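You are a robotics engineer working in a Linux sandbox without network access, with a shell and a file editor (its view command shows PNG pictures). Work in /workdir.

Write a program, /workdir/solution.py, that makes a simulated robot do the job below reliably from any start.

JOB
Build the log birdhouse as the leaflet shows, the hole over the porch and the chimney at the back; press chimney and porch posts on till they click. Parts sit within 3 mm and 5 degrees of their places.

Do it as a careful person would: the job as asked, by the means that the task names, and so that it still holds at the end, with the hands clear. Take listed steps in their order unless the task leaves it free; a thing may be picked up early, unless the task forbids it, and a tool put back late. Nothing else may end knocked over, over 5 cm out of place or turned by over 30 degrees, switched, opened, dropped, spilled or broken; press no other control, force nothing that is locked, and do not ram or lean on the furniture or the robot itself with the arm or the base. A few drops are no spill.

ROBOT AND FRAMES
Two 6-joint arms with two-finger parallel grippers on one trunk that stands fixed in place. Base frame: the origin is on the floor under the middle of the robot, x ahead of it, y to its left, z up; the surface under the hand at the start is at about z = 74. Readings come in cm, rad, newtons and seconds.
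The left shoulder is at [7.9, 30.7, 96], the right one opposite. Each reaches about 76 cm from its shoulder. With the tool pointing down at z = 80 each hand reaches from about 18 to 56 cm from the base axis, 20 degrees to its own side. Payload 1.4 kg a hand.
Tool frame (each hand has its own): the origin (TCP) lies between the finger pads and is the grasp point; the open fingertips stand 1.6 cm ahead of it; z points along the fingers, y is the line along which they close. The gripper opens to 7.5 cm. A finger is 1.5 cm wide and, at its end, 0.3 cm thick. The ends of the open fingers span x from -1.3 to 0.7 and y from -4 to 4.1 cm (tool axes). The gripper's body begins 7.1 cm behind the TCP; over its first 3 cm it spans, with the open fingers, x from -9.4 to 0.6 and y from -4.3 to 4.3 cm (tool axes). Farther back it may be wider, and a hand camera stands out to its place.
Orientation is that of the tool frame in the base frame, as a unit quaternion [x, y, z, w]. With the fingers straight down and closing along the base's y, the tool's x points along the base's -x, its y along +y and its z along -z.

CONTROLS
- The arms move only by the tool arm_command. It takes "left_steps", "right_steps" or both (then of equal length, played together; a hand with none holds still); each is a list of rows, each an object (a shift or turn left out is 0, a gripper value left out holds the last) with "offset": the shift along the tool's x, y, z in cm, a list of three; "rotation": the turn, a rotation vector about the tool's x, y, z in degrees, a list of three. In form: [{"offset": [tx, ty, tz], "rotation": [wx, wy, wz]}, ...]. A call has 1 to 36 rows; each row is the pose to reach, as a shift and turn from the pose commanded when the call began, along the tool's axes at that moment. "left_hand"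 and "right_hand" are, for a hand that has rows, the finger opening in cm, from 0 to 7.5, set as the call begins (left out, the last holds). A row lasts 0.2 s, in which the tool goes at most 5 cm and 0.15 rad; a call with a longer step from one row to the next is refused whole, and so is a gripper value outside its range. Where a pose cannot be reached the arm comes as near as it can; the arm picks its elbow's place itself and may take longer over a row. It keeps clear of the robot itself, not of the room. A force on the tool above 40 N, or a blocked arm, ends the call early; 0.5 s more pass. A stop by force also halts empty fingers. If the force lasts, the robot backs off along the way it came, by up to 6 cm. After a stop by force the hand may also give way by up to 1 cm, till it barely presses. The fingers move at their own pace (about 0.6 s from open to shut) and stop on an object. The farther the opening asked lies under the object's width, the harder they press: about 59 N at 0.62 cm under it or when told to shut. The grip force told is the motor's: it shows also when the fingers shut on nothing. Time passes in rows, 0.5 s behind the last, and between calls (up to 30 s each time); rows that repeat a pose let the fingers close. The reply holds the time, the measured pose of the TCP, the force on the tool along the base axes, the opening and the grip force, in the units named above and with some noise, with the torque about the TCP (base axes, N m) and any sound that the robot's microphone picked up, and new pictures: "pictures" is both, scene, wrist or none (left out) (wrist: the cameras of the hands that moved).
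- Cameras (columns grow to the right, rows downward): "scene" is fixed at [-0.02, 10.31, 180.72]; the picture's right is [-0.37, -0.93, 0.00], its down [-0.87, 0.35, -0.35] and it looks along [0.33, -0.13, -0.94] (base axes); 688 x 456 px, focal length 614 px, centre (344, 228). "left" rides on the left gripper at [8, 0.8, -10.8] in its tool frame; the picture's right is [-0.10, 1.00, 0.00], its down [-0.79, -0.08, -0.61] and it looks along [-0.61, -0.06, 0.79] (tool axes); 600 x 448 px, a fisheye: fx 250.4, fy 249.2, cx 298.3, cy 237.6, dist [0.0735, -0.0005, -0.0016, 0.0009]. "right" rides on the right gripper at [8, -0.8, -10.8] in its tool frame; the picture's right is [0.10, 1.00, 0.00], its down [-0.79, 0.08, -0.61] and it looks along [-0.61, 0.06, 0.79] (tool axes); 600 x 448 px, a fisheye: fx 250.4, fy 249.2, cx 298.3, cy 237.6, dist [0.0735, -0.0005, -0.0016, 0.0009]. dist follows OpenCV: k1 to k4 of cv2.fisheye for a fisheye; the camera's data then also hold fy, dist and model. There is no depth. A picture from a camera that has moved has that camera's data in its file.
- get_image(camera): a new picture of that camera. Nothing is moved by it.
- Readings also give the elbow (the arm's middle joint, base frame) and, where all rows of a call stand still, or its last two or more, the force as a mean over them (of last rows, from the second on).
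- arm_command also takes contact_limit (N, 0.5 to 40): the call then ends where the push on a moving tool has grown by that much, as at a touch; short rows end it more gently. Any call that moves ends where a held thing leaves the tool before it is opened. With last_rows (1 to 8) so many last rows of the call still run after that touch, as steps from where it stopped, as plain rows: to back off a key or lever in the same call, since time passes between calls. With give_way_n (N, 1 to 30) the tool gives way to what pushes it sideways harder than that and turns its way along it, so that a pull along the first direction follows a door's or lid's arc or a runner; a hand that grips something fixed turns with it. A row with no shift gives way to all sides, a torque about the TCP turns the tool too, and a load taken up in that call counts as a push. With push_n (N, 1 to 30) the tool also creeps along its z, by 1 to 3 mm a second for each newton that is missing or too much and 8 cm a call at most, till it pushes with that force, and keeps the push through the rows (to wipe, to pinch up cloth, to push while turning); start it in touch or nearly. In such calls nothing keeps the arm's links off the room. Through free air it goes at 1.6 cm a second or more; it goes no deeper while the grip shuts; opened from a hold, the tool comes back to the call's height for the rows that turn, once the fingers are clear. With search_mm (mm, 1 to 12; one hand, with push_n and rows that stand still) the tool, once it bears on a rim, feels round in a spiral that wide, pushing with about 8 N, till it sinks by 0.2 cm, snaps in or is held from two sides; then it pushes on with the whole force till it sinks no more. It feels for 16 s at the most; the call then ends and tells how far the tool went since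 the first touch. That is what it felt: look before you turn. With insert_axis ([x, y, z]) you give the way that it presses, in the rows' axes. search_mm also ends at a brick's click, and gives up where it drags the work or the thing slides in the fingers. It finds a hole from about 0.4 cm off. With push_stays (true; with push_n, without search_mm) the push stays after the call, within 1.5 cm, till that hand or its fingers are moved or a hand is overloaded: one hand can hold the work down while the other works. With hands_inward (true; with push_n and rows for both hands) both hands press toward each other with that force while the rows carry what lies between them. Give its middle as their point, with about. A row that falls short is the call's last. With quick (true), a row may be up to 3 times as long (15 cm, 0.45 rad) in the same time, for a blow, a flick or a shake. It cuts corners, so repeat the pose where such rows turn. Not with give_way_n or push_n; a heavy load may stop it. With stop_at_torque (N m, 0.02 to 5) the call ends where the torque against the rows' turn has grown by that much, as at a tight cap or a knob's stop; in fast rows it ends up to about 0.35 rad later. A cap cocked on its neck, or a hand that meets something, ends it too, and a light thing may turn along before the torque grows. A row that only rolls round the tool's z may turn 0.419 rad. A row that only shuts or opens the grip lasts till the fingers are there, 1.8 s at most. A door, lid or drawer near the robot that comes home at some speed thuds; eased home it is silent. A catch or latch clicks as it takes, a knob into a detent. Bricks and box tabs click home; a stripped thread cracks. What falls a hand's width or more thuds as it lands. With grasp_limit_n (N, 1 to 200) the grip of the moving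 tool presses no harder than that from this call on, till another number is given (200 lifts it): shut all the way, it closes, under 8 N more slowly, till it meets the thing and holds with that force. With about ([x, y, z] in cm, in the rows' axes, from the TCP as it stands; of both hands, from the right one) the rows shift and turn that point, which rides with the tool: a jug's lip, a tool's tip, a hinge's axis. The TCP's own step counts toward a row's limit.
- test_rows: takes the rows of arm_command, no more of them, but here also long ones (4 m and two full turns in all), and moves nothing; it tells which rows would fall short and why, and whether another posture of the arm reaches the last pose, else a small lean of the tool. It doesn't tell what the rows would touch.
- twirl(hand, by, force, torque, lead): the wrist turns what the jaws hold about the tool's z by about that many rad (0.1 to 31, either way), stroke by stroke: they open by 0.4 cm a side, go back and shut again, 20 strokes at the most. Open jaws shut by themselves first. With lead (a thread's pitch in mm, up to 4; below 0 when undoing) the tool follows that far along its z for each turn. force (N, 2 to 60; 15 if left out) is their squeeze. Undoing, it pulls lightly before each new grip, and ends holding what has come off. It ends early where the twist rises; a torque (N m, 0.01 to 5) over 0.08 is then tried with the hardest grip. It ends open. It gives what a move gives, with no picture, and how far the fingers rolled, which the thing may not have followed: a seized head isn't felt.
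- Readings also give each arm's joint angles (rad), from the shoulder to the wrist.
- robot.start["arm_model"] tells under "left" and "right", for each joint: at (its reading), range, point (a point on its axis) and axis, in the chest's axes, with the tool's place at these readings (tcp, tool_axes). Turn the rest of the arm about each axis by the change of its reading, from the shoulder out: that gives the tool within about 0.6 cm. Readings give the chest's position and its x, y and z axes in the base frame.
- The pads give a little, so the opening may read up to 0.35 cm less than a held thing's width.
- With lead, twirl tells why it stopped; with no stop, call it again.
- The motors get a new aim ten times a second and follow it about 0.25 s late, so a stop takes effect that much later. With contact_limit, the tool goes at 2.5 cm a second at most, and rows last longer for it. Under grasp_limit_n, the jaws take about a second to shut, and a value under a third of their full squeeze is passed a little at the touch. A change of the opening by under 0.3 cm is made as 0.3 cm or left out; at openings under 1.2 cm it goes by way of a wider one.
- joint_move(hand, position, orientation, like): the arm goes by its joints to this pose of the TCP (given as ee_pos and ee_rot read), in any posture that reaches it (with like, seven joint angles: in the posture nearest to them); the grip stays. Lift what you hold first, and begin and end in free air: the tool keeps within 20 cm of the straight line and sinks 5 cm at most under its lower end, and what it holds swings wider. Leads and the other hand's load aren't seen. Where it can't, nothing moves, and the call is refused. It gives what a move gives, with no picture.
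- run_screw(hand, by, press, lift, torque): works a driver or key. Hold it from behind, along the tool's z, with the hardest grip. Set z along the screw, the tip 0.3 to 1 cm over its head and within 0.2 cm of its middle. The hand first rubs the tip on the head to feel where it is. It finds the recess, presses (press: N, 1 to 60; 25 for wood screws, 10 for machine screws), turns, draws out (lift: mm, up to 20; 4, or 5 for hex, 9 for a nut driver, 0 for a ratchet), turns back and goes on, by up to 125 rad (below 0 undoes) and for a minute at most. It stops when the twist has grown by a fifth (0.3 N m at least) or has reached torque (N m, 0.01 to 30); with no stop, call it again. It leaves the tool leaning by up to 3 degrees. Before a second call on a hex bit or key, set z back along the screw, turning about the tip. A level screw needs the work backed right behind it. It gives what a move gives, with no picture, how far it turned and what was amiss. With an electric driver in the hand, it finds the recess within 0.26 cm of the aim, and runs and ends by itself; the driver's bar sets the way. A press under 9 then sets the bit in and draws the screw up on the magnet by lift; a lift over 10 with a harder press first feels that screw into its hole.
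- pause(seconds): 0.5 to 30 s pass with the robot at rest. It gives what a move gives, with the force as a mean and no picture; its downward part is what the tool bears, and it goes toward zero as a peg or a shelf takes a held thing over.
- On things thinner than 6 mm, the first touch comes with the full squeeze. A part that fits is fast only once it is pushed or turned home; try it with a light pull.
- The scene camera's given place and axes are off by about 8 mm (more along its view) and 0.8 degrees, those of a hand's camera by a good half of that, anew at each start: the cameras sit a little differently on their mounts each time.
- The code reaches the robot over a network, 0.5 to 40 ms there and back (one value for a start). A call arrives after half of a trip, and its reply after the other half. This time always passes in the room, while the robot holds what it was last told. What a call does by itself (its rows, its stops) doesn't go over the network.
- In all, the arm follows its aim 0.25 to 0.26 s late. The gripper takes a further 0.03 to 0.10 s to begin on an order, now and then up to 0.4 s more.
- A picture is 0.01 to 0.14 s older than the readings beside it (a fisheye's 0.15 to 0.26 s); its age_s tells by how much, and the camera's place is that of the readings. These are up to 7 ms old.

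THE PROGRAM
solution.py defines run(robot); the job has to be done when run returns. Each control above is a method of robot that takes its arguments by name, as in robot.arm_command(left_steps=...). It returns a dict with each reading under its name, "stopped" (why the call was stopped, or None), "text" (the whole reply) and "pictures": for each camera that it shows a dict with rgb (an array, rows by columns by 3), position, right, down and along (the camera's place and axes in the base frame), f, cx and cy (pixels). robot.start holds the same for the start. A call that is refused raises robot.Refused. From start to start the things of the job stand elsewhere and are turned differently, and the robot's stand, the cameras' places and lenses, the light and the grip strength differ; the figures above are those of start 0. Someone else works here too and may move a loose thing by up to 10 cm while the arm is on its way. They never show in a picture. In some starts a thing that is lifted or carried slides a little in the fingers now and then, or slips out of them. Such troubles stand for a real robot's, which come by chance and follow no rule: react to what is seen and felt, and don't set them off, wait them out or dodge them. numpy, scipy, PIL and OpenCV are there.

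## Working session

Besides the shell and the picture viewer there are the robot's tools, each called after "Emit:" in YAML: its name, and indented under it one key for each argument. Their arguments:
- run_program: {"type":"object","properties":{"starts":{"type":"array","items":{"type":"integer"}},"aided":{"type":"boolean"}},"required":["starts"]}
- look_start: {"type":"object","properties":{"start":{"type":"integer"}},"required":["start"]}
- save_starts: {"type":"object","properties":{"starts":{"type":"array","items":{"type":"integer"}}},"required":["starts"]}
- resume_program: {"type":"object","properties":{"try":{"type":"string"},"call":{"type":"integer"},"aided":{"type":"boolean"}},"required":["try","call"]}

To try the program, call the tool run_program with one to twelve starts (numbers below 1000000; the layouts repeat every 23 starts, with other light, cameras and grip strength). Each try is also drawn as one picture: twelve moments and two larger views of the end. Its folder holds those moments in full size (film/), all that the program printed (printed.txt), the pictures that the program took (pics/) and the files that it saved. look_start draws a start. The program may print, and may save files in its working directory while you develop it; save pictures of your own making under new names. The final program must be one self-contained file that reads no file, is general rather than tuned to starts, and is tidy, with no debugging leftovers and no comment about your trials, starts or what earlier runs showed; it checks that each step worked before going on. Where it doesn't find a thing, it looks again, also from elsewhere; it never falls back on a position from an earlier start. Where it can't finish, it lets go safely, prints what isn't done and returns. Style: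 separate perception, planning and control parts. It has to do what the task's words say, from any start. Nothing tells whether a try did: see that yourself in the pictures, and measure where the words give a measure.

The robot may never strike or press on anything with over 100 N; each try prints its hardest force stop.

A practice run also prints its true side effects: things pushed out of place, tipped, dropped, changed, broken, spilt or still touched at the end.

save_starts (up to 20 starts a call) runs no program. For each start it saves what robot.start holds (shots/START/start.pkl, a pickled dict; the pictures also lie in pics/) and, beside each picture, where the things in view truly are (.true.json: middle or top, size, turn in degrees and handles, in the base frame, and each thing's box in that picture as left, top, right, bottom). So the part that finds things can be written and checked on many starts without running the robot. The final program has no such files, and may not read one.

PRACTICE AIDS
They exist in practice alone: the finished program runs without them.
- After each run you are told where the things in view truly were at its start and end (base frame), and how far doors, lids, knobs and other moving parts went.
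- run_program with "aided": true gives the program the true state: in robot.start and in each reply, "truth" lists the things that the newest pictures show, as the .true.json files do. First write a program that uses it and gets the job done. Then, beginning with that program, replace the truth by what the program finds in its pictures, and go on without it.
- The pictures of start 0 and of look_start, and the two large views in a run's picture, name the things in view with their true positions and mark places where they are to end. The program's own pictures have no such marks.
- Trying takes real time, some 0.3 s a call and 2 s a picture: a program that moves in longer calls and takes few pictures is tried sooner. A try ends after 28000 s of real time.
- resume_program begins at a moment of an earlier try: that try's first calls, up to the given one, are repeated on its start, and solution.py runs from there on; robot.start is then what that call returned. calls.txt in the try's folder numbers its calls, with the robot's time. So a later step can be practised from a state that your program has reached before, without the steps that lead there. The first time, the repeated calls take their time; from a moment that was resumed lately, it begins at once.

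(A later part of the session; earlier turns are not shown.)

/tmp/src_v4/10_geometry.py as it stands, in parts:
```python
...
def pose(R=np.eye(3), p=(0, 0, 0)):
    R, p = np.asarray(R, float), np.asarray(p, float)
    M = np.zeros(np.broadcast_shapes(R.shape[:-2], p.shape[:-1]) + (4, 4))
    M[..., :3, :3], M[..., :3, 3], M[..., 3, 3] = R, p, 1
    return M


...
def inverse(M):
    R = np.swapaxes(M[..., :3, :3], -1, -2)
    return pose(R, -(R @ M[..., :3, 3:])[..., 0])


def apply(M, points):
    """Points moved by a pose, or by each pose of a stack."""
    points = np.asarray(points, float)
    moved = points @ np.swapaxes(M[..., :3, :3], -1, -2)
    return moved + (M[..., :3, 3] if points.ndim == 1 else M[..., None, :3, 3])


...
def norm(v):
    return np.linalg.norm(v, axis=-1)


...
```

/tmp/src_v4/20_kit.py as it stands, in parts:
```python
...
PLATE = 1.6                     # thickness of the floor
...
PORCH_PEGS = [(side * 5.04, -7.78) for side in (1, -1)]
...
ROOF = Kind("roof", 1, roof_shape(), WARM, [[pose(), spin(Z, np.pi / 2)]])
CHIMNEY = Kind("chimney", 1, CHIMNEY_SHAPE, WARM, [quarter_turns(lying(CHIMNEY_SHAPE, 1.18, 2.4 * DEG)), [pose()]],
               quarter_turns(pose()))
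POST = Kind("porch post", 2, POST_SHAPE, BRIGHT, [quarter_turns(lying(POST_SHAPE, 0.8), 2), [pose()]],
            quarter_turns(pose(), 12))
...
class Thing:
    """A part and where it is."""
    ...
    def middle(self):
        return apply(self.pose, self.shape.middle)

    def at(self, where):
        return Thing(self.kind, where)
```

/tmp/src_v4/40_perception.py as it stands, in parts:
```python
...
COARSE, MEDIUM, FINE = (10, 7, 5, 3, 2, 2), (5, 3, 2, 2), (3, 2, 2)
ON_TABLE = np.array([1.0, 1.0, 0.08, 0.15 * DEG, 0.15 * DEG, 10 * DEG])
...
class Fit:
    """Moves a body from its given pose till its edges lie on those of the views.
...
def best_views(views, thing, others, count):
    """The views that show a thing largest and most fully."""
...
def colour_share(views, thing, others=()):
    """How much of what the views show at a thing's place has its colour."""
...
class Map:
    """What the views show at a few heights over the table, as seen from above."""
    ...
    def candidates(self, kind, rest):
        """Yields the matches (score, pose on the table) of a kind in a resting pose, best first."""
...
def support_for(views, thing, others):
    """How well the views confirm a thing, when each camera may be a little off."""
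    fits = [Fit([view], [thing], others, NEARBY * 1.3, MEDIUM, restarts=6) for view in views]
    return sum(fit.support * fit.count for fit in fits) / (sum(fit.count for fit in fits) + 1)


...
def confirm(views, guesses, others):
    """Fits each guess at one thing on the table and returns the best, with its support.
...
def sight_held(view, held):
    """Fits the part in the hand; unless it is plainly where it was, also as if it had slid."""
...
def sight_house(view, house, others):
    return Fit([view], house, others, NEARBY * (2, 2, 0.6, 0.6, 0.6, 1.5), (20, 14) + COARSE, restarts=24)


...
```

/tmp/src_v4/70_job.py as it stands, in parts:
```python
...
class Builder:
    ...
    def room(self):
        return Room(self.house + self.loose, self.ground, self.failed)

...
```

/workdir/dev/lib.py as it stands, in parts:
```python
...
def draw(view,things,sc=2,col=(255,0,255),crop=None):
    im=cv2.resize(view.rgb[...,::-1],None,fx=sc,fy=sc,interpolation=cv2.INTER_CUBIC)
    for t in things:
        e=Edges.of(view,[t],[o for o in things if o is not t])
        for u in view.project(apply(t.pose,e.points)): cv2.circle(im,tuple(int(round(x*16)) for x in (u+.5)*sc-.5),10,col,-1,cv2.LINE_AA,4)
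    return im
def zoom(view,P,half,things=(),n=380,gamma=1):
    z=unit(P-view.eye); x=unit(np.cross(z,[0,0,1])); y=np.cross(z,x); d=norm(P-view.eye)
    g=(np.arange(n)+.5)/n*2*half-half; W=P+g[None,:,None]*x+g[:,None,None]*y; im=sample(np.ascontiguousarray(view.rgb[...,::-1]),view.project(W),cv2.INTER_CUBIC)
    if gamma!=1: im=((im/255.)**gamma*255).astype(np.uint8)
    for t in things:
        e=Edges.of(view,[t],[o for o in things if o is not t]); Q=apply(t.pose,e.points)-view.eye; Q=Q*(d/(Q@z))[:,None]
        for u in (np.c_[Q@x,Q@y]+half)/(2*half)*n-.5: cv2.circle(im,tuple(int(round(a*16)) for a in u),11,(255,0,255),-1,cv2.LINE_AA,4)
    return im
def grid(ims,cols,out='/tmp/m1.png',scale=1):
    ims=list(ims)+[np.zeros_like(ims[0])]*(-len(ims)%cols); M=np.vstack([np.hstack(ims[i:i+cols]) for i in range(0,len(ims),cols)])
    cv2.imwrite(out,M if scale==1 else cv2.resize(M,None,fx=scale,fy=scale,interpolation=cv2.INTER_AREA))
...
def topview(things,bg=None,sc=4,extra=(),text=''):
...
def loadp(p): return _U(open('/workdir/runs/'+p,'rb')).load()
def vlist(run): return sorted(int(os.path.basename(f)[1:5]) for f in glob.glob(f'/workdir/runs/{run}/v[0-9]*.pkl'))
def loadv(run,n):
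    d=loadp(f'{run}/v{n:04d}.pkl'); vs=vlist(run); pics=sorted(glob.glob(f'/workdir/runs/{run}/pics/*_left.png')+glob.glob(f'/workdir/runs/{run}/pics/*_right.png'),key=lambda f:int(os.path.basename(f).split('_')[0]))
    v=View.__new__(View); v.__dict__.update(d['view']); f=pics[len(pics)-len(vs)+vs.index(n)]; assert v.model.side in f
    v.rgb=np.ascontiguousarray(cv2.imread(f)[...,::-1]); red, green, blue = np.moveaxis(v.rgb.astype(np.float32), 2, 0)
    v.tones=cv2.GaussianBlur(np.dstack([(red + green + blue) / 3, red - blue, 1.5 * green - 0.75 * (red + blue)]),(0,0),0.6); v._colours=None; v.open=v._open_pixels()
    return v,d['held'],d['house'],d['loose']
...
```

```bash
cd /workdir && W=150 ./show 024_start7 185 262 | head -40; W=150 ./show 024_start7 425 470 | head -40
```

```text
[186] sway (1.1, 0.3) [ 0.11 -0.04 0.13 -0.25 -0.13 0.2 ] F [1.8, -0.6, 2.9]
[189] house sup 0.83/755 [ 0.06 0.06 0.15 0.18 -0.07 0.21]
[189] SEAT 0 sup 0.92/165 [] [-0.02 -0.01 0.17 0.21 0.32 0.46]
[189] misfit [0.06 0.03]
[189] pick long plain log left [56.4 20.3] pitch 25 w2.0/3.7 c0.1
[192] part long plain log sup 0.94/203 [ 0.05 0.11 0.05 -0.04 -0.2 0.12]
[197] insert 1 left [49. -3.3] pitch 25 w2.0/3.7 c0.4
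[199] cmd left 18 {} w 0.0 F [-1.9, 0.0, -0.5] stopped in row 5 (left hand): the held thing left the tool; the commanded pose is now the measured one 
[200] TROUBLE Trouble the left arm stopped: stopped in row 5 (left hand): the held thing left the tool; the commanded pose is now the measured one
[202] look_at [56.33 20.35 75. ] (22,)
[208] find 2 views {'long plain log': 1, 'chimney': 1} found 1 doubt [('chimney', [21.0, 20.0], 0.52), ('chimney', [21.0, 17.0], 0.45), ('chimney', [7
[208] look_at [51.11 38.58 75. ] (22,)
[209] TEST left hand would fall short: row 6 (row 6: joint 6 at its end (1 is at the shoulder); short by 4.0 cm and 3.159 rad; another posture of the 
[210] TEST left hand would fall short: row 6 (row 6: joint 6 at its end (1 is at the shoulder); short by 3.4 cm and 2.827 rad; another posture of the 
[217] find 4 views {'chimney': 1} found 0 doubt [('chimney', [21.0, 17.0], 0.45), ('chimney', [78.0, -48.0], 0.39), ('chimney', [52.0, 36.0], 0.32)]
[217] look_at [43. -9.4 75. ] (22,)
[225] find 6 views {'chimney': 1} found 0 doubt [('chimney', [14.0, -12.0], 0.52), ('chimney', [78.0, -48.0], 0.39), ('chimney', [52.0, 36.0], 0.32)]
[225] look_at [23. 35.2 75. ] (22,)
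[233] find 8 views {'chimney': 1} found 0 doubt [('chimney', [14.0, -12.0], 0.52), ('chimney', [78.0, -48.0], 0.39), ('chimney', [52.0, 36.0], 0.32)]
[233] look_at [ 13.6 -11.62 75.18] (22,)
[236] find 9 views {'long plain log': 1, 'chimney': 1} found 0 doubt [('long plain log', [57.0, 15.0], 0.63), ('chimney', [22.0, -18.0], 0.52), ('long
[236] look_at [ 21.71 -17.62 75.18] (22,)
[244] find 11 views {'long plain log': 1, 'chimney': 1} found 0 doubt [('long plain log', [57.0, 15.0], 0.63), ('long plain log', [59.0, -56.0], 0.63)
[244] look_at [ 58.77 -56.5 75. ] (22,)
[244] find 11 views {'long plain log': 1, 'chimney': 1} found 0 doubt [('long plain log', [57.0, 15.0], 0.63), ('long plain log', [59.0, -56.0], 0.63)
[244] look_at [ 45.57 -54.46 75. ] (22,)
[244] find 11 views {'long plain log': 1, 'chimney': 1} found 0 doubt [('long plain log', [57.0, 15.0], 0.63), ('long plain log', [59.0, -56.0], 0.63)
[244] look_at [62.78 57.41 75. ] (22,)
[244] find 11 views {'long plain log': 1, 'chimney': 1} found 0 doubt [('long plain log', [57.0, 15.0], 0.63), ('long plain log', [59.0, -56.0], 0.63)
[427] house sup 0.79/866 [ 0.24 -0.02 0.25 -0.07 -0.06 -0.06]
[427] SEAT 3 sup 0.91/163 [] [ 0.06 0.02 0.2 0.11 -0.52 -0.2 ]
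[427] misfit [0.08 0. ]
[427] pick long plain log left [57.3 15.2] pitch 30 w2.0/3.7 c0.2
[432] part long plain log sup 0.63/202 [-0.12 0.01 0.09 -0.06 0.2 0. ]
[437] insert 4 left [55.5 2.1] pitch 30 w2.0/3.7 c0.4
[440] held sup 0.50/124 [-0.08 0.02 -0.03 0.04 -0.15 0.07]
[440] house sup 0.78/818 [-0.28 0.03 0.14 0.24 -0.1 -0.29]
[443] held sup 0.55/124 [0.01 0.03 0.02 0.12 0.11 0.09]
[443] house sup 0.74/818 [ 0.02 0.01 0.14 0.22 -0.08 -0.01]
[447] held sup 0.54/125 [-0.08 -0.03 0.04 0.03 0.58 -0.16]
[447] house sup 0.72/826 [-0.05 0.02 -0.16 0.39 0.17 0.07]
[447] misfit [0.21 7.04]
[449] held sup 0.54/123 [ 0.02 -0.02 -0.03 -0.04 0.14 0.09]
[449] house sup 0.76/804 [ 0.14 0.03 0.17 0.23 -0.11 0.01]
[452] held sup 0.54/124 [ 0.01 0.02 -0.01 0.06 0. 0.01]
[452] house sup 0.73/816 [ 0.1 0.13 0.18 0.26 -0.1 0.15]
[460] held sup 0.55/123 [-0.01 0.01 0.01 -0.03 0.67 0.05]
[460] house sup 0.73/820 [-0.19 -0.03 -0.14 0.39 0.24 -0.11]
[460] misfit [0.19 7.07]
[461] probe 0.15
[462] held sup 0.52/120 [-0. -0. -0.04 -0.09 0.25 -0.03]
[462] house sup 0.72/814 [ 0.13 -0.02 0.15 0.27 -0.07 0.04]
[465] held sup 0.55/118 [ 0.02 -0.01 -0.01 -0.13 0.09 -0.03]
[465] house sup 0.73/817 [ 0.07 0.03 0.17 0.2 -0.07 0.04]
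```

View /workdir/runs/024_start7/film.png

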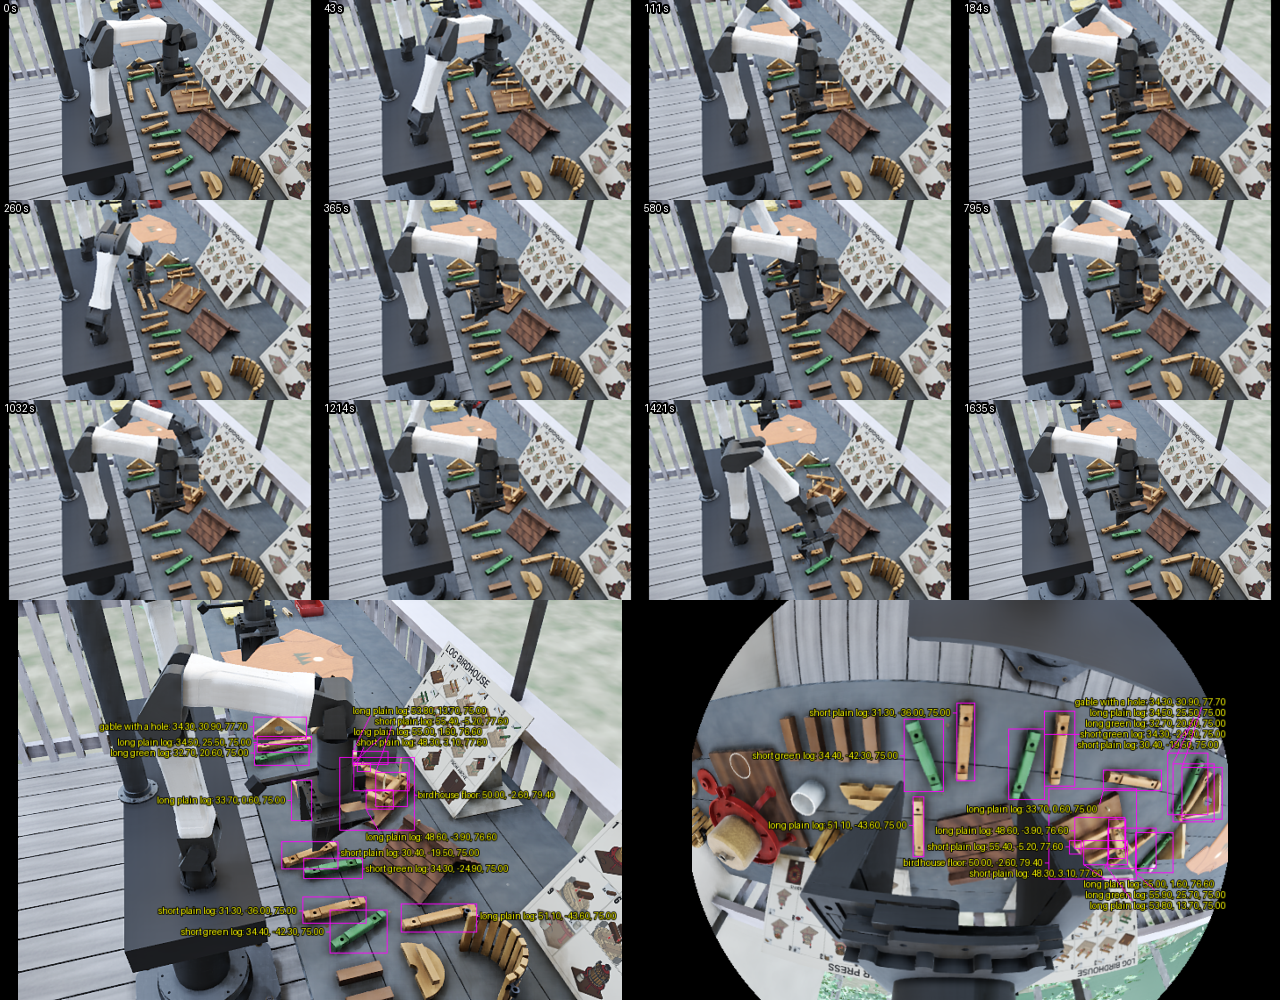

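```bash
cd /workdir && cat > /tmp/t.py <<'E'
from lib import *
ims=[]
for n in (204,207,432,440):
    n=min(vlist('024_start7'),key=lambda k:abs(k-n))
    v,h,house,loose=loadv('024_start7',n)
    ims.append(zoom(v,np.array([57.3,15.2,75]) if h is None else apply(v.tool,h.middle),12))
grid(ims,4)
E
./py /tmp/t.py;  grep -nE "TROUBLE|leant" runs/024_start8/log.txt | cut -c1-150 | head -20
```

```text
85:[108 180s] TROUBLE Lost the long plain log did not stay where it was put
199:[213 392s] TROUBLE Lost a long plain log is not where it was
245:[250 449s] TROUBLE Lost a porch post is not where it was
412:[395 704s] TROUBLE Lost a long plain log is not where it was
708:[648 1100s] TROUBLE Trouble the right arm stopped: stopped in row 8 (right hand): the held thing left the tool; the commanded pose is now the meas
915:[826 1372s] TROUBLE Lost a gable with a hole is not where it was
1198:[1138 1825s] TROUBLE Trouble a chimney is not found
1286:[1253 1999s] TROUBLE Trouble a chimney is not found
1358:[1350 2142s] TROUBLE Trouble a chimney is not found
1442:[1462 2307s] TROUBLE Trouble a chimney is not found
1526:[1578 2479s] TROUBLE Trouble a chimney is not found
1614:[1694 2664s] TROUBLE Trouble a chimney is not found
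1698:[1810 2841s] TROUBLE Trouble a chimney is not found
1774:[1913 2993s] TROUBLE Trouble a chimney is not found
```

View /tmp/m1.png

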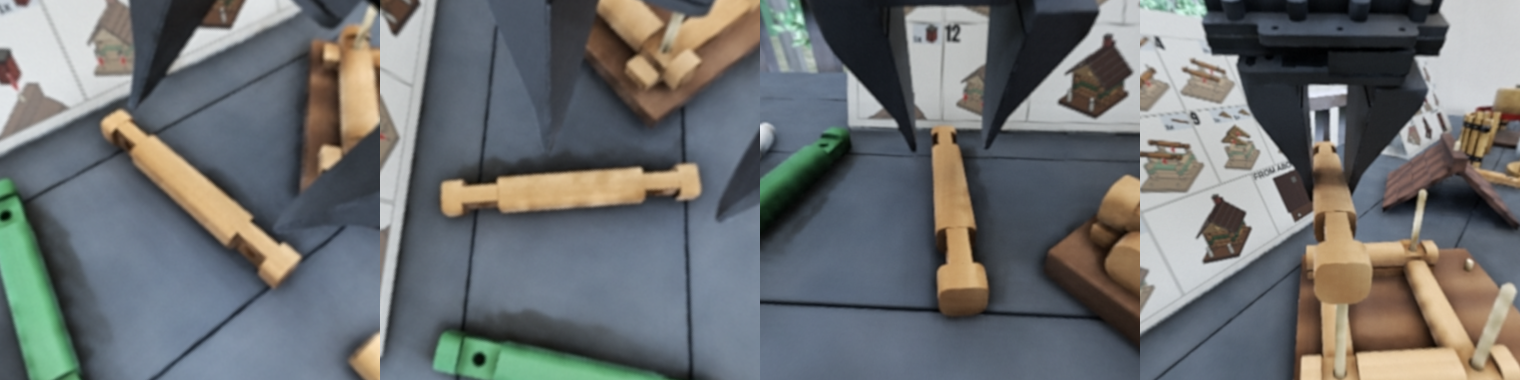

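```bash
cd /workdir && W=210 ./show 024_start8 0 125 "TEST" | tail -42; W=170 ./show 024_start8 640 670 "TEST"
```

```text
[74] find 22 views 4 found 12 doubt [('long green log', [39.0, 16.0], 0.6), ('long plain log', [41.0, 21.0], 0.39), ('long plain log', [57.0, 26.0], 0.32)]
[74] find 22 views 9 found 17 doubt [('plain gable', [58.0, 26.0], 0.88), ('chimney', [56.0, 30.0], 0.44), ('porch post', [74.0, -20.0], 0.48)]
[74] look_at [58.25 25.85 77.67] (22,)
[79] find 23 views {'plain gable': 1, 'chimney': 1, 'porch post': 1} found 1 doubt [('chimney', [55.0, 31.0], 0.58), ('chimney', [34.0, -62.0], 0.57), ('chimney', [34.0, -57.0], 0.52)]
[79] look_at [ 34.23 -56.94 75.18] (22,)
[87] find 25 views {'chimney': 1, 'porch post': 1} found 0 doubt [('chimney', [55.0, 31.0], 0.58), ('chimney', [34.0, -57.0], 0.43), ('chimney', [34.0, -63.0], 0.42)]
[87] look_at [ 73.79 -19.73 74.8 ] (22,)
[90] find 26 views {'chimney': 1, 'porch post': 1} found 1 doubt [('chimney', [55.0, 31.0], 0.58), ('chimney', [34.0, -57.0], 0.43), ('chimney', [34.0, -63.0], 0.42)]
[90] site [ 54.43 -11.68] -74 -> (array([50., -2.]), -50, ['long plain log', 'long plain log'])
[90] pick long plain log left [51.4 3.5] pitch 20 w2.0/3.7 c0.3
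[95] part long plain log sup 0.93/207 [ 0.09 0.02 0.18 0.02 -0.37 -0.32]
[100] set_down left [44.5 31.5] pitch 20 w2.0/3.7 c0.1
[103] held sup 0.88/140 [-0.09 -0.03 -0.05 0.41 -0.15 -0.34]
[108] part long plain log sup 0.57/204 [ 1.16 -0.04 0.31 0.41 0.13 -0.43]
[108] TROUBLE Lost the long plain log did not stay where it was put
[110] look_at [44.5 31.5 75. ] (22,)
[116] find 2 views 4 found 2 doubt [('chimney', [56.0, 31.0], 0.55), ('chimney', [54.0, 6.0], 0.47), ('chimney', [39.0, 32.0], 0.4)]
[116] look_at [55.82 30.85 75.18] (22,)
[122] find 4 views {'gable with a hole': 1, 'chimney': 1} found 0 doubt [('chimney', [55.0, 31.0], 0.56), ('plain gable', [40.0, 26.0], 0.36), ('chimney', [39.0, 32.0], 0.35)]
[122] look_at [62.57 6.28 75. ] (22,)
[640] part short plain log sup 0.89/191 [ 0.22 -0.19 0.2 -0.09 -0.36 -0.17]
[645] insert 10 right [49.1 -9.7] pitch 20 w2.0/3.7 c0.2
[647] cmd right 20 {} w 0.0 F [-1.3, 0.5, 0.3] stopped in row 8 (right hand): the held thing left the tool; the commanded pose is now the measured one stopped in row 8 (r
[648] TROUBLE Trouble the right arm stopped: stopped in row 8 (right hand): the held thing left the tool; the commanded pose is now the measured one
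[650] look_at [ 42.26 -37.23 75. ] (22,)
[656] find 2 views {'short plain log': 1, 'porch post': 1} found 1 doubt [('porch post', [72.0, 19.0], 0.43), ('porch post', [74.0, -11.0], 0.46), ('porch post', [74.0, -
[656] look_at [62.54 13.21 75. ] (22,)
[664] find 4 views {'porch post': 1} found 0 doubt [('porch post', [74.0, -16.0], 0.53), ('porch post', [74.0, -7.0], 0.32), ('porch post', [52.0, 6.0], 0.0)]
[664] look_at [56.5 33.16 75. ] (22,)
[670] find 6 views {'long plain log': 1, 'porch post': 1} found 1 doubt [('porch post', [79.0, -30.0], 0.48), ('porch post', [77.0, -24.0], 0.5), ('porch post', [44.0, 38
[670] look_at [31.7 -6.25 75. ] (22,)
```

View /workdir/runs/024_start8/film.png

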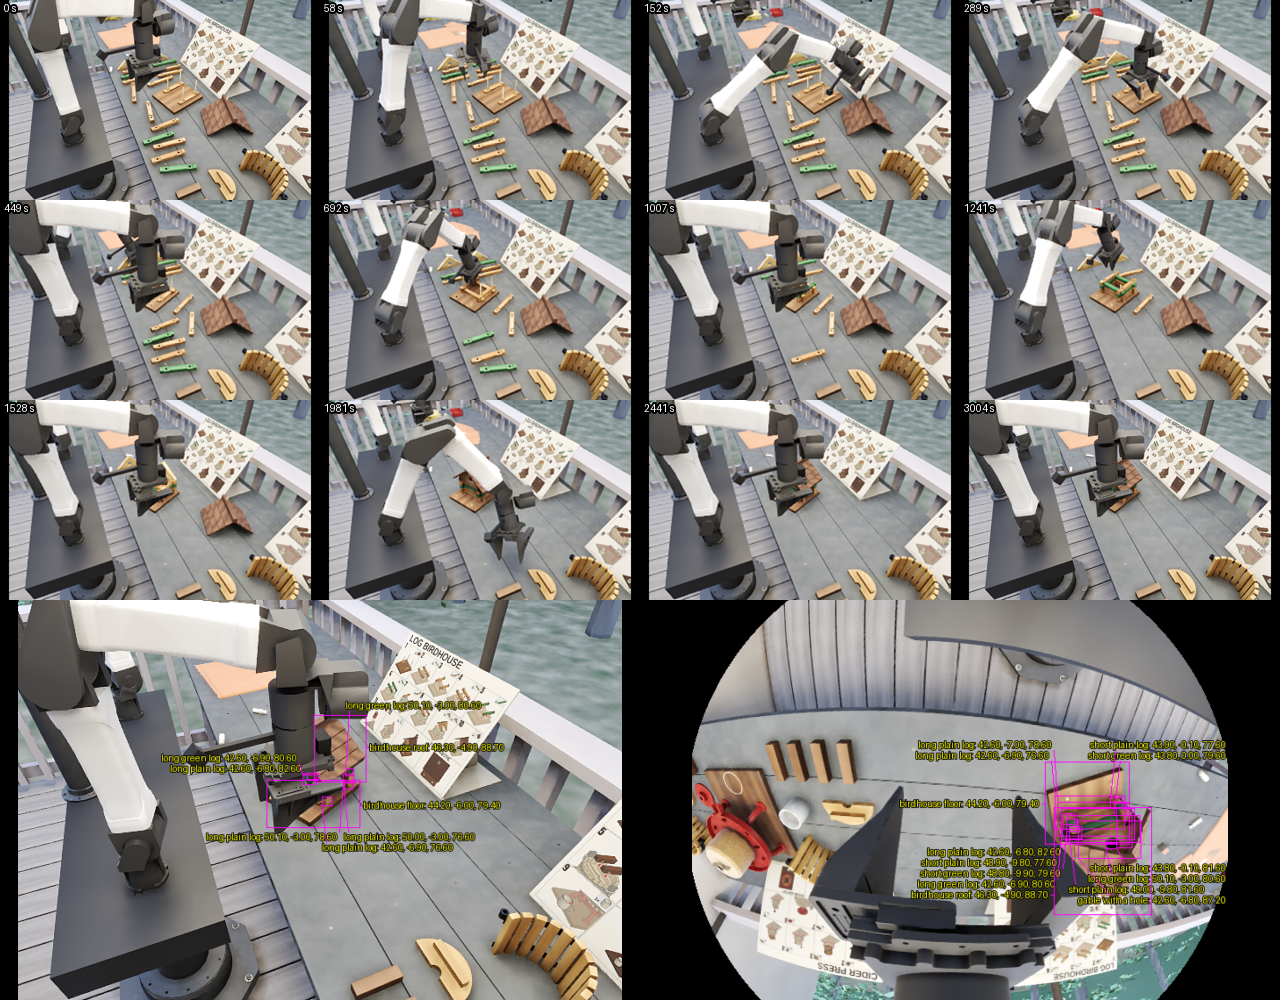

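```bash
cd /workdir && W=200 ./show 024_start8 1030 1140 "TEST" | tail -22; cat > /tmp/t.py <<'E'
from lib import *
ims=[]
run='024_start8'; P=np.array([55.5,31,75.2])
c=[]
for n in vlist(run):
    d=loadp(f'{run}/v{n:04d}.pkl')['view']
    if norm(d['eye']-P)<28 and (n<130 or 1030<n<1260): c.append(n)
print(c)
for n in c[:12]:
    v,h,house,loose=loadv(run,n)
    im=zoom(v,P,6,n=250); cv2.putText(im,f'{n} {norm(v.eye-P):.0f}',(3,15),0,.5,(0,0,255),1); ims.append(im)
grid(ims,6)
E
./py /tmp/t.py
```

```text
[1033] held sup 0.79/437 [ 0.02 -0.01 0. -0.02 0.01 -0.09]
[1033] house sup 0.70/395 [-0.1 0.01 0.14 -0.05 0.12 0.26]
[1033] misfit [0.11 1.32]
[1037] house sup 0.74/635 [-0.19 0.1 0.12 -0.17 0.4 0.16]
[1037] SEAT 16 sup 0.84/476 [] [ 0.16 0.08 0.06 0.02 0.04 -0.26]
[1037] misfit [ 0.11 -0.04]
[1107] find 22 views {'chimney': 1, 'porch post': 2} found 0 doubt [('chimney', [34.0, -57.0], 0.58), ('chimney', [34.0, -62.0], 0.56), ('chimney', [39.0, -57.0], 0.5)]
[1107] look_at [ 73.51 -11.3 74.8 ] (22,)
[1110] find 23 views {'chimney': 1, 'porch post': 2} found 0 doubt [('chimney', [34.0, -57.0], 0.58), ('chimney', [34.0, -62.0], 0.56), ('chimney', [39.0, -57.0], 0.5)]
[1110] look_at [28.58 26.7 74.8 ] (22,)
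[1118] find 25 views {'chimney': 1, 'porch post': 2} found 0 doubt [('chimney', [34.0, -57.0], 0.58), ('chimney', [34.0, -62.0], 0.56), ('chimney', [39.0, -57.0], 0.5)]
[1118] look_at [56.28 32.12 75. ] (22,)
[1124] find 27 views {'chimney': 1, 'porch post': 2} found 0 doubt [('chimney', [34.0, -57.0], 0.58), ('chimney', [34.0, -62.0], 0.56), ('chimney', [39.0, -57.0], 0.5)]
[1124] look_at [44.42 38.52 74.8 ] (22,)
[1130] find 29 views {'chimney': 1, 'porch post': 2} found 0 doubt [('chimney', [34.0, -57.0], 0.58), ('chimney', [34.0, -62.0], 0.56), ('chimney', [39.0, -57.0], 0.5)]
[1130] look_at [ 34.24 -56.93 75.18] (22,)
[1138] find 31 views {'chimney': 1, 'porch post': 2} found 0 doubt [('chimney', [57.0, 31.0], 0.44), ('porch post', [29.0, 26.0], 0.52), ('chimney', [39.0, -63.0], 0.36)]
[1138] TROUBLE Trouble a chimney is not found
[79, 103, 108, 113, 119, 122, 125, 1121, 1124, 1127, 1130, 1215, 1218, 1221, 1230, 1233, 1236, 1239]
```

View /tmp/m1.png

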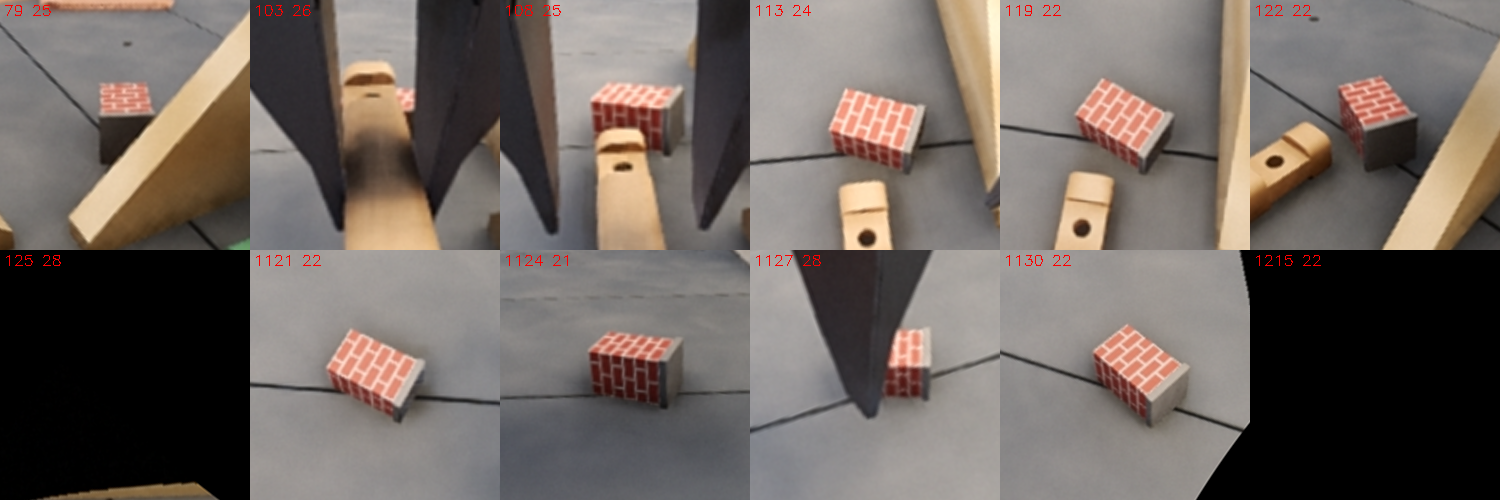

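```bash
cd /workdir && cat > /tmp/t.py <<'E'
from lib import *
run='024_start8'
b=loadp(run+'/ck1037.pkl')[0]
V={n:loadv(run,n)[0] for n in vlist(run) if 1037<n<=1138}
views=list(V.values())
chart=Map(views,b.house)
ims=[]
for kind in (CHIMNEY,POST):
  for score,where in itertools.islice(chart.candidates(kind,kind.rests[0][0]),7):
    g=[Thing(kind,where@r) for r in kind.rests[0]]
    t=confirm(views,g,b.house); ch=best_views(views,g[0],b.house,3)
    if abs(where[1,3])>50 or where[0,3]>70: print('  (',kind.name,where[:2,3],round(score,2),round(t.support,2)); continue
    fs=[max((Fit([v],[x],b.house,ON_TABLE*(.7,.7,1,1,1,1.5),COARSE[1:],restarts=9) for x in g),key=lambda f:f.support) for v in ch]
    print(kind.name,where[:2,3],round(score,2),round(t.support,2),round(colour_share(ch,t,b.house),2),[(round(f.support,2),f.count,t.at(f.pose).middle.round(1).tolist(),round(norm(v.eye-t.middle))) for f,v in zip(fs,ch)])
    ims+=[zoom(v,t.middle,4,[t],n=250) for v in ch]+[zoom(v,t.middle,4,[t.at(f.pose)],n=250) for v,f in zip(ch,fs)]
grid(ims[:24],6)
E
./py /tmp/t.py
```

```text
  ( chimney [ 39.2 -57.2] 0.81 0.33
chimney [56.  31.2] 0.8 0.44 0.84 [(np.float64(0.71), 173, [55.4, 30.9, 75.2], 22), (np.float64(0.6), 177, [55.8, 30.4, 75.2], 22), (np.float64(0.6), 173, [56.1, 30.0, 75.2], 22)]
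  ( chimney [ 39.2 -62.8] 0.8 0.36
  ( chimney [ 34.4 -57.2] 0.74 0.37
  ( chimney [ 34.4 -62.8] 0.73 0.39
  ( chimney [71.6 58. ] 0.67 0.14
  ( chimney [ 48.  -63.2] 0.65 0.31
porch post [28.8 26.8] 0.5 0.52 0.7 [(np.float64(0.75), 103, [28.5, 26.5, 74.8], 22), (np.float64(0.87), 105, [29.0, 26.9, 74.8], 22), (np.float64(0.78), 106, [28.5, 26.1, 74.8], 30)]
  ( porch post [ 74.8 -21.2] 0.47 0.34
  ( porch post [ 72.8 -54.8] 0.41 0.32
  ( porch post [ 77.6 -53.2] 0.37 0.35
  ( porch post [ 73.2 -18.8] 0.33 0.37
porch post [34.4 -2.4] 0.33 0 0.0 [(np.float64(0.72), 53, [34.5, -2.6, 74.8], 33), (np.float64(0.7), 53, [34.8, -2.9, 74.8], 31), (np.float64(0.73), 53, [34.7, -2.9, 74.8], 33)]
  ( porch post [ 72.8 -12.4] 0.32 0.41
```

View /tmp/m1.png

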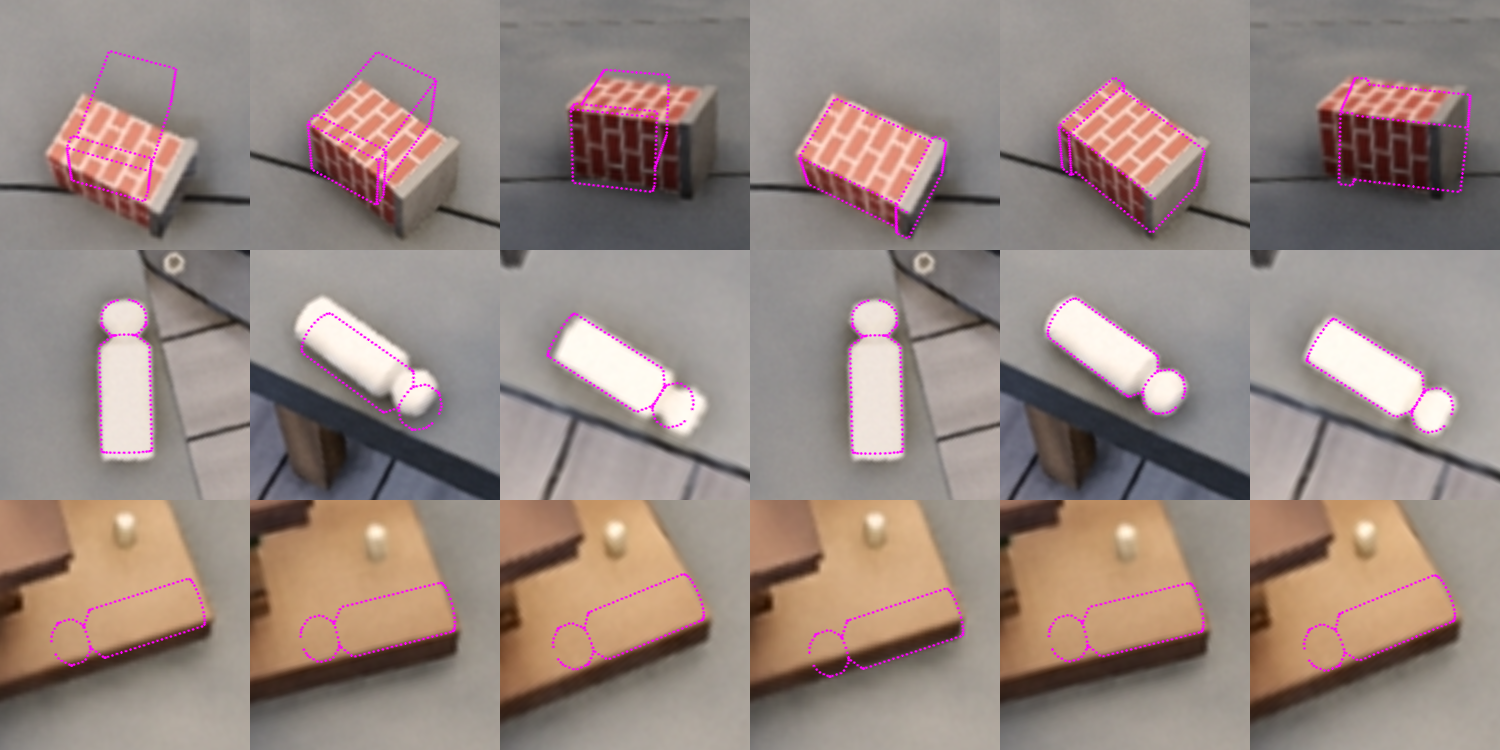

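```bash
cd /workdir && W=150 ./show 024_start10 835 1000 "TEST|house sup" | head -60; grep -E "TROUBLE" runs/024_start11/log.txt | cut -c1-130
```

```text
[839] part porch post sup 0.85/102 [ 0.48 -0.99 0.16 0.08 -0.03 18.65]
[839] pick porch post right [ 29.3 -26.7] pitch -35 w1.6/3.3 c0.3
[844] part porch post sup 0.90/107 [ 0.34 0.03 0.13 0.04 -0.03 0.23]
[849] insert 19 right [41.1 -8. ] pitch 55 w1.6/3.3 c0.2
[851] probe 0.2
[852] held sup 0.68/52 [-0.11 0.03 -0.24 -0.16 0.23 0.18]
[855] held sup 0.66/47 [ 0.02 0.01 -0.07 -0.01 0.03 0.02]
[862] held sup 0.83/44 [-0.28 -0.01 0.08 0.04 10.8 0.04]
[862] misfit [1. 1.22]
[863] probe 0.55
[864] held sup 0.88/43 [-0.01 0. 0.02 0.02 -0.26 0. ]
[864] TROUBLE Trouble the porch post has slid too far in the hand
[867] held sup 0.88/45 [-0.05 0.02 0.05 -0.01 -0.16 0.04]
[867] set_down right [ 29.5 -16. ] pitch -24 w1.6/3.3 c0.3
[875] part porch post sup 0.89/109 [-0.21 0.01 0.19 -0.03 -0.02 0.15]
[875] pick porch post right [ 29.3 -16. ] pitch -35 w1.6/3.3 c0.4
[878] part porch post sup 0.93/110 [ 0.07 -0.12 0.13 -0.04 -0.04 -0.31]
[883] insert 19 right [41.3 -7.9] pitch 55 w1.6/3.3 c0.3
[885] probe 0.2
[886] held sup 0.70/51 [ 0.11 0.08 -0.17 -0.39 0.48 0.37]
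[889] held sup 0.72/52 [-0.01 -0.01 0.04 0.06 0.1 -0.03]
[897] held sup 0.75/46 [-0.36 0.04 -0.14 0.1 18.21 -0.13]
[897] misfit [1.08 1.24]
[898] probe 0.55
[899] held sup 0.66/46 [-0.14 0.01 0.1 0.01 0.78 0.04]
[899] TROUBLE Trouble the porch post has slid too far in the hand
[902] held sup 0.67/45 [-0.1 -0.02 0.17 0.07 0.34 -0.13]
[902] set_down right [ 29.5 -16. ] pitch -15 w1.6/3.3 c0.2
[906] cmd right 6 {} w 1.48 F [-0.6, -1.6, 2.8] the right forearm leant on something, up to 11 N
[907] cmd right 6 {} w 1.48 F [2.2, -0.2, 6.9] the right forearm leant on something, up to 16 N
[908] cmd right 2 {'right_hand': 3.2800000000000002} w 3.28 F [-1.1, -0.7, 0.3] the right forearm leant on something, up to 6 N
[910] part porch post sup 0.87/111 [-0.28 -0.21 0.03 -0.02 -0.01 -0.75]
[910] pick porch post right [ 29.2 -16.2] pitch -0 w1.6/3.3 c0.4
[913] part porch post sup 0.82/138 [-0. -0.05 0.16 0.03 -0.1 0.07]
[918] set_down right [ 32. -28.5] pitch -0 w1.6/3.3 c0.5
[926] part porch post sup 0.82/138 [ 0.32 0. 0.1 -0.01 -0.03 -0.21]
[926] pick porch post right [ 32.3 -28.5] pitch -35 w1.6/3.3 c0.4
[929] part porch post sup 0.86/107 [-0.08 0.11 0.13 0.04 -0.03 0.47]
[934] insert 19 right [41.1 -8.5] pitch 55 w1.6/3.3 c0.7
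[936] probe 0.2
[937] held sup 0.46/48 [-0.15 0.12 -0.29 -0.63 3.29 0.53]
[940] held sup 0.58/47 [ 0.07 0.01 -0.06 -0.02 -0.48 -0. ]
[947] held sup 0.68/44 [-0.09 -0.01 -0.02 0.03 -0.04 -0.04]
[947] misfit [0.39 1.21]
[948] probe 0.55
[949] held sup 0.70/48 [ 0.08 0. 0.03 0. -0.04 0. ]
[952] held sup 0.69/46 [ 0.01 0.01 -0.03 -0.04 0.03 0.05]
[960] held sup 0.62/47 [-0.1 0.03 0.06 -0.12 0.53 0.16]
[960] misfit [0.21 1.33]
[961] probe -0.15
[962] held sup 0.60/48 [-0.04 0. 0.07 -0.01 0.19 0.02]
[965] held sup 0.58/48 [-0. -0.01 -0. -0. -0.09 0.02]
[972] held sup 0.49/48 [-0.08 0.01 -0.11 -0.07 0.07 0.11]
[972] misfit [0.56 1.3 ]
[973] probe 0.85
[974] held sup 0.53/45 [ 0.05 0.01 -0.02 -0.05 -0.11 0.06]
[978] held sup 0.59/46 [ 0.03 0.01 -0.02 -0.04 -0.09 0.06]
[985] held sup 0.56/45 [-0.48 -0.03 -0.3 0.1 0.24 -0.11]
[985] misfit [0.96 0.65]
[986] probe 0.35
[381 588s] TROUBLE Lost a short plain log is not where it was
[397 610s] TROUBLE Trouble the right hand has no clear way
[500 760s] TROUBLE Trouble the right arm stopped: stopped in row 6 (right hand): the force on the tool passed its limit at 41 N (t
[509 772s] TROUBLE Trouble the right arm stopped: stopped in row 9 (right hand): the force on the tool passed its limit at 41 N (t
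[514 779s] TROUBLE Lost a roof is not where it was
[911 1385s] TROUBLE Trouble the left hand has no clear way
[940 1445s] TROUBLE Trouble the left hand has no clear way
[959 1475s] TROUBLE Trouble the left hand has no clear way
```

```bash
cd /workdir && W=150 ./show 024_start10 986 1100 "TEST|house sup" | head -40; echo; W=150 ./show 024_start11 485 516 "TEST"; cat > /tmp/t.py <<'E'
from lib import *
ims=[]
run='024_start10'
for n in (855,862,889,897,940,947):
    v,h,house,loose=loadv(run,n)
    P=apply(house[0].pose,np.array([*PORCH_PEGS[1],PLATE+1.5]))
    im=zoom(v,P,4.5,n=250); cv2.putText(im,f'{n}',(3,15),0,.5,(0,0,255),1); ims.append(im)
for n in (855,862,889,897,940,947):
    v,h,house,loose=loadv(run,n)
    P=apply(house[0].pose,np.array([*PORCH_PEGS[1],PLATE+1.5])); t=h.at(sight_held(v,h).pose)
    f=sight_house(v,house,[t]); hs=[x.at(f.pose@inverse(house[0].pose)@x.pose) for x in house]
    ims.append(zoom(v,P,4.5,hs+[t],n=250))
grid(ims,6)
E
./py /tmp/t.py
```

```text
[986] probe 0.35
[987] held sup 0.53/37 [ 0.03 -0. -0.04 -0.02 -0.12 0.03]
[987] TROUBLE Trouble the porch post has slid too far in the hand
[990] held sup 0.59/37 [ 0.05 -0.01 -0.05 0.02 -0.26 -0.01]
[990] set_down right [ 29.4 -16.1] pitch -20 w1.6/3.3 c0.3
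[994] cmd right 6 {} w 1.46 F [-1.0, -0.7, 1.4] the right forearm leant on something, up to 9 N
[995] cmd right 6 {} w 1.46 F [-0.2, -0.1, 1.4] the right forearm leant on something, up to 11 N
[998] part porch post sup 0.50/111 [-0.17 0.03 0.05 -0. -0.01 -0.09]
[998] TROUBLE Lost the porch post did not stay where it was put
[1000] look_at [ 29.36 -16.09 75.59] (22,)
[1006] find 2 views {'porch post': 1} found 1 doubt []
[1006] pick porch post right [ 28.3 -16.5] pitch -25 w1.6/3.3 c0.3
[1008] cmd right 13 {'right_hand': 3.3} w 3.36 F [-0.2, 0.2, 0.0] the right forearm leant on something, up to 12 N
[1009] part porch post sup 0.89/108 [-0.02 -0.02 0.16 -0. -0.03 -0.25]
[1010] cmd right 4 {} w 3.36 F [-1.5, -1.1, 2.3] the right forearm leant on something, up to 17 N
[1011] cmd right 7 {} w 3.36 F [-0.9, -0.2, 0.6] the right forearm leant on something, up to 15 N
[1014] set_down right [ 32. -36.] pitch -25 w1.6/3.3 c0.3
[1022] part porch post sup 0.86/109 [-0.1 0.12 0.17 0.02 -0.02 0.21]
[1022] pick porch post right [ 31.9 -35.9] pitch -35 w1.6/3.3 c0.3
[1025] part porch post sup 0.86/108 [ 0.04 0.1 0.12 0.03 -0.03 -0.11]
[1030] insert 19 right [41.1 -8.4] pitch 55 w1.6/2.8 c0.7
[1032] probe 0.2
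[1033] held sup 0.71/52 [-0.14 -0.01 -0.02 -0.07 0.37 0.16]
[1036] held sup 0.70/50 [ 0.02 0.02 -0.05 -0.13 0.21 0.16]
[1039] held sup 0.60/49 [-0.04 -0. -0.02 0. 0.11 0.02]
[1039] misfit [0.19 0.22]
[1040] press 12 [40.62 -8.12 78.46]
[1042] cmd right 20 {} w 1.46 F [1.5, 0.1, -3.1] heard: snap
[1042] pressed True [40.6 -7.96 78.42]
[1045] SEAT 19 sup 0.86/102 [] [-0.04 -0.01 0.01 -0.05 -0.04 0.02]
[1045] misfit [0.05 0.1 ]
[1047] END todo 0

[487] held sup 0.80/128 [ 0.01 -0.01 -0.02 0.12 0.11 -0.15]
[487] house sup 0.67/781 [-0.04 0.01 0.03 0.33 0.28 -0.02]
[487] misfit [0.09 1.96]
[489] sway (1.1, 0.3) [ 0.14 -0.15 0.47 -0.34 -0.5 0.19] F [-2.7, 0.8, 7.7]
[492] house sup 0.75/939 [ 0.07 -0.06 0.07 0.08 0.17 -0.16]
[492] SEAT 12 sup 0.95/184 [] [ 0.09 -0.07 -0.02 -0.47 -0.13 -0.07]
[492] misfit [ 0.09 -0.03]
[492] pick long plain log right [ 57.1 -20.9] pitch 25 w2.0/3.7 c0.1
[497] part long plain log sup 0.82/205 [-0.85 0.3 -0.19 -0.07 -0.34 2.57]
[499] cmd right 10 {} w 3.7 F [-2.4, -0.1, 7.4] stopped in row 6 (right hand): the force on the tool passed its limit at 41 N (the readings are from a
[500] TROUBLE Trouble the right arm stopped: stopped in row 6 (right hand): the force on the tool passed its limit at 41 N (the readings are from afte
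[502] pick long plain log right [ 56.2 -20.6] pitch 40 w2.0/3.7 c0.1
[505] part long plain log sup 0.79/194 [ 0.09 -0.04 -0.11 -0.07 -0.24 0.01]
[508] cmd right 10 {} w 3.7 F [-2.9, -1.0, 4.7] stopped in row 9 (right hand): the force on the tool passed its limit at 41 N (the readings are from a
[509] TROUBLE Trouble the right arm stopped: stopped in row 9 (right hand): the force on the tool passed its limit at 41 N (the readings are from afte
[511] pick long plain log right [ 56.3 -20.6] pitch 10 w2.0/3.7 c0.6
[514] TROUBLE Lost a roof is not where it was
[516] look_at [ 58.28 -33.96 79.5 ] (28,)
```

View /tmp/m1.png

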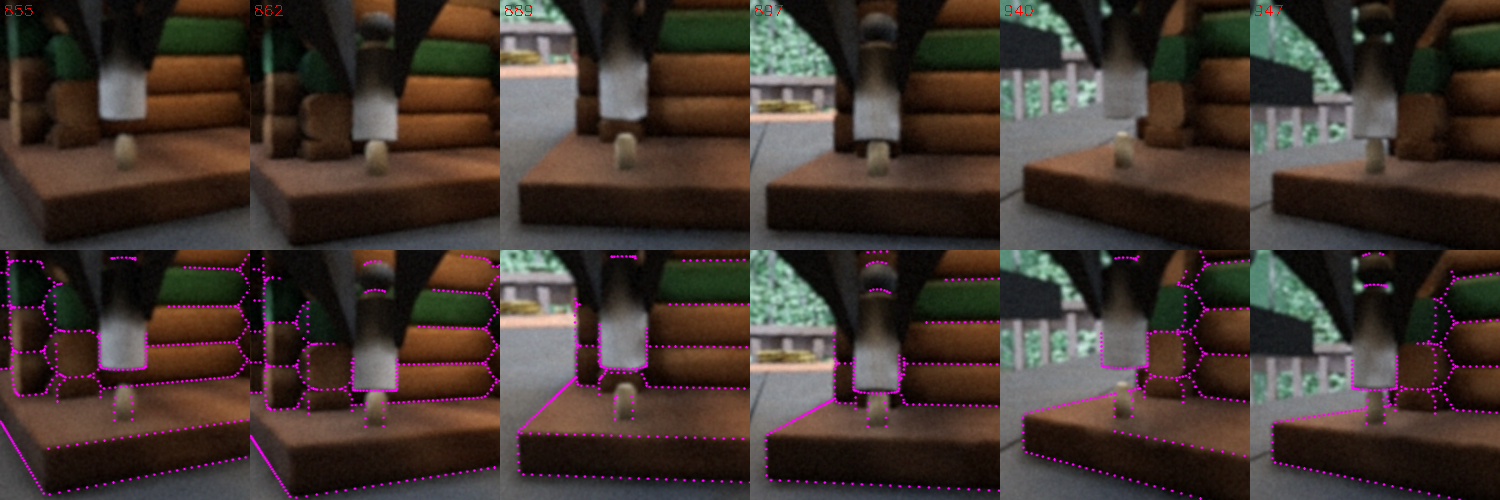

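```bash
cd /workdir && for s in 13 15 16; do echo == $s; W=190 ./show 024_start$s 0 2000 "TEST|find|look_at" | head -9; done; cat > /tmp/t.py <<'E'
from lib import *
ims=[]
for s in (13,15,16):
    run=f'024_start{s}'; b=loadp(run+'/'+sorted(os.path.basename(f) for f in glob.glob(f'/workdir/runs/{run}/ck*'))[0])[0]
    bg=np.dstack([(b.ground.foreign<0)*120+50*(b.ground.inside>0)+20]*3).astype(np.uint8)
    ims.append(topview(b.room.things,bg,sc=5,text=run))
v,h,house,loose=loadv('024_start11',497)
roof=[t for t in loose if t.kind is ROOF][0]
ims.append(cv2.resize(draw(v,[roof]),(620,463))[60:400])
print(support_for([v],roof,house), Fit([v],[roof],house).count)
grid(ims,2)
E
./py /tmp/t.py
```

```text
== 13
[82] site [ 54.87 -12.1 ] 99 -> (array([40., -8.]), 147, ['long plain log', 'long plain log'])
[82] pick long plain log left [52.4 0.9] pitch 30 w2.0/3.7 c0.2
[85] part long plain log sup 0.93/201 [-0.14 0.07 -0.08 -0.05 -0.31 -0.04]
[90] set_down left [59.5 34. ] pitch 30 w2.0/3.7 c0.4
[93] held sup 0.81/125 [-0.14 -0.07 -0.03 -0.25 -0.37 -0.31]
[98] part long plain log sup 0.91/201 [ 0.08 -0.02 0.24 0.58 -0.43 -0.15]
[98] site [ 54.87 -12.1 ] 99 -> (array([40., -8.]), 147, ['long plain log'])
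[98] site [ 54.87 -12.1 ] 99 -> (array([40., -8.]), 147, ['long plain log'])
[98] site [ 54.87 -12.1 ] 99 -> (array([40., -8.]), 147, ['long plain log'])
== 15
[91] site [54.23 1.68] -92 -> (array([46., 0.]), -80, [])
[91] slide
[91] TROUBLE Trouble no hand can get hold of the floor
[93] site [54.23 1.68] -92 -> (array([46., 0.]), -80, [])
[93] slide
[93] TROUBLE Trouble no hand can get hold of the floor
[95] site [54.23 1.68] -92 -> (array([46., 0.]), -80, [])
[95] slide
[95] TROUBLE Trouble no hand can get hold of the floor
== 16
[82] site [ 59.73 -13.92] -76 -> (array([ 44., -12.]), -76, ['short plain log'])
[82] pick short plain log right [ 40.1 -20.6] pitch 5 w2.0/3.7 c0.5
[87] part short plain log sup 0.96/184 [-0.14 0.06 0.06 -0.38 -0.19 0.07]
[92] set_down right [ 34.5 -33.5] pitch 5 w2.0/3.7 c0.5
[95] held sup 0.93/130 [-0.04 -0.06 -0.12 -0.26 -0.37 -0.19]
[100] part short plain log sup 0.95/184 [-0.06 -0.01 0.14 -0.47 -0.04 -0.12]
[100] slide
[100] TROUBLE Trouble no hand can get hold of the floor
[102] site [ 59.73 -13.92] -76 -> (array([ 44., -12.]), -76, [])
0.15248618465358998 344
```

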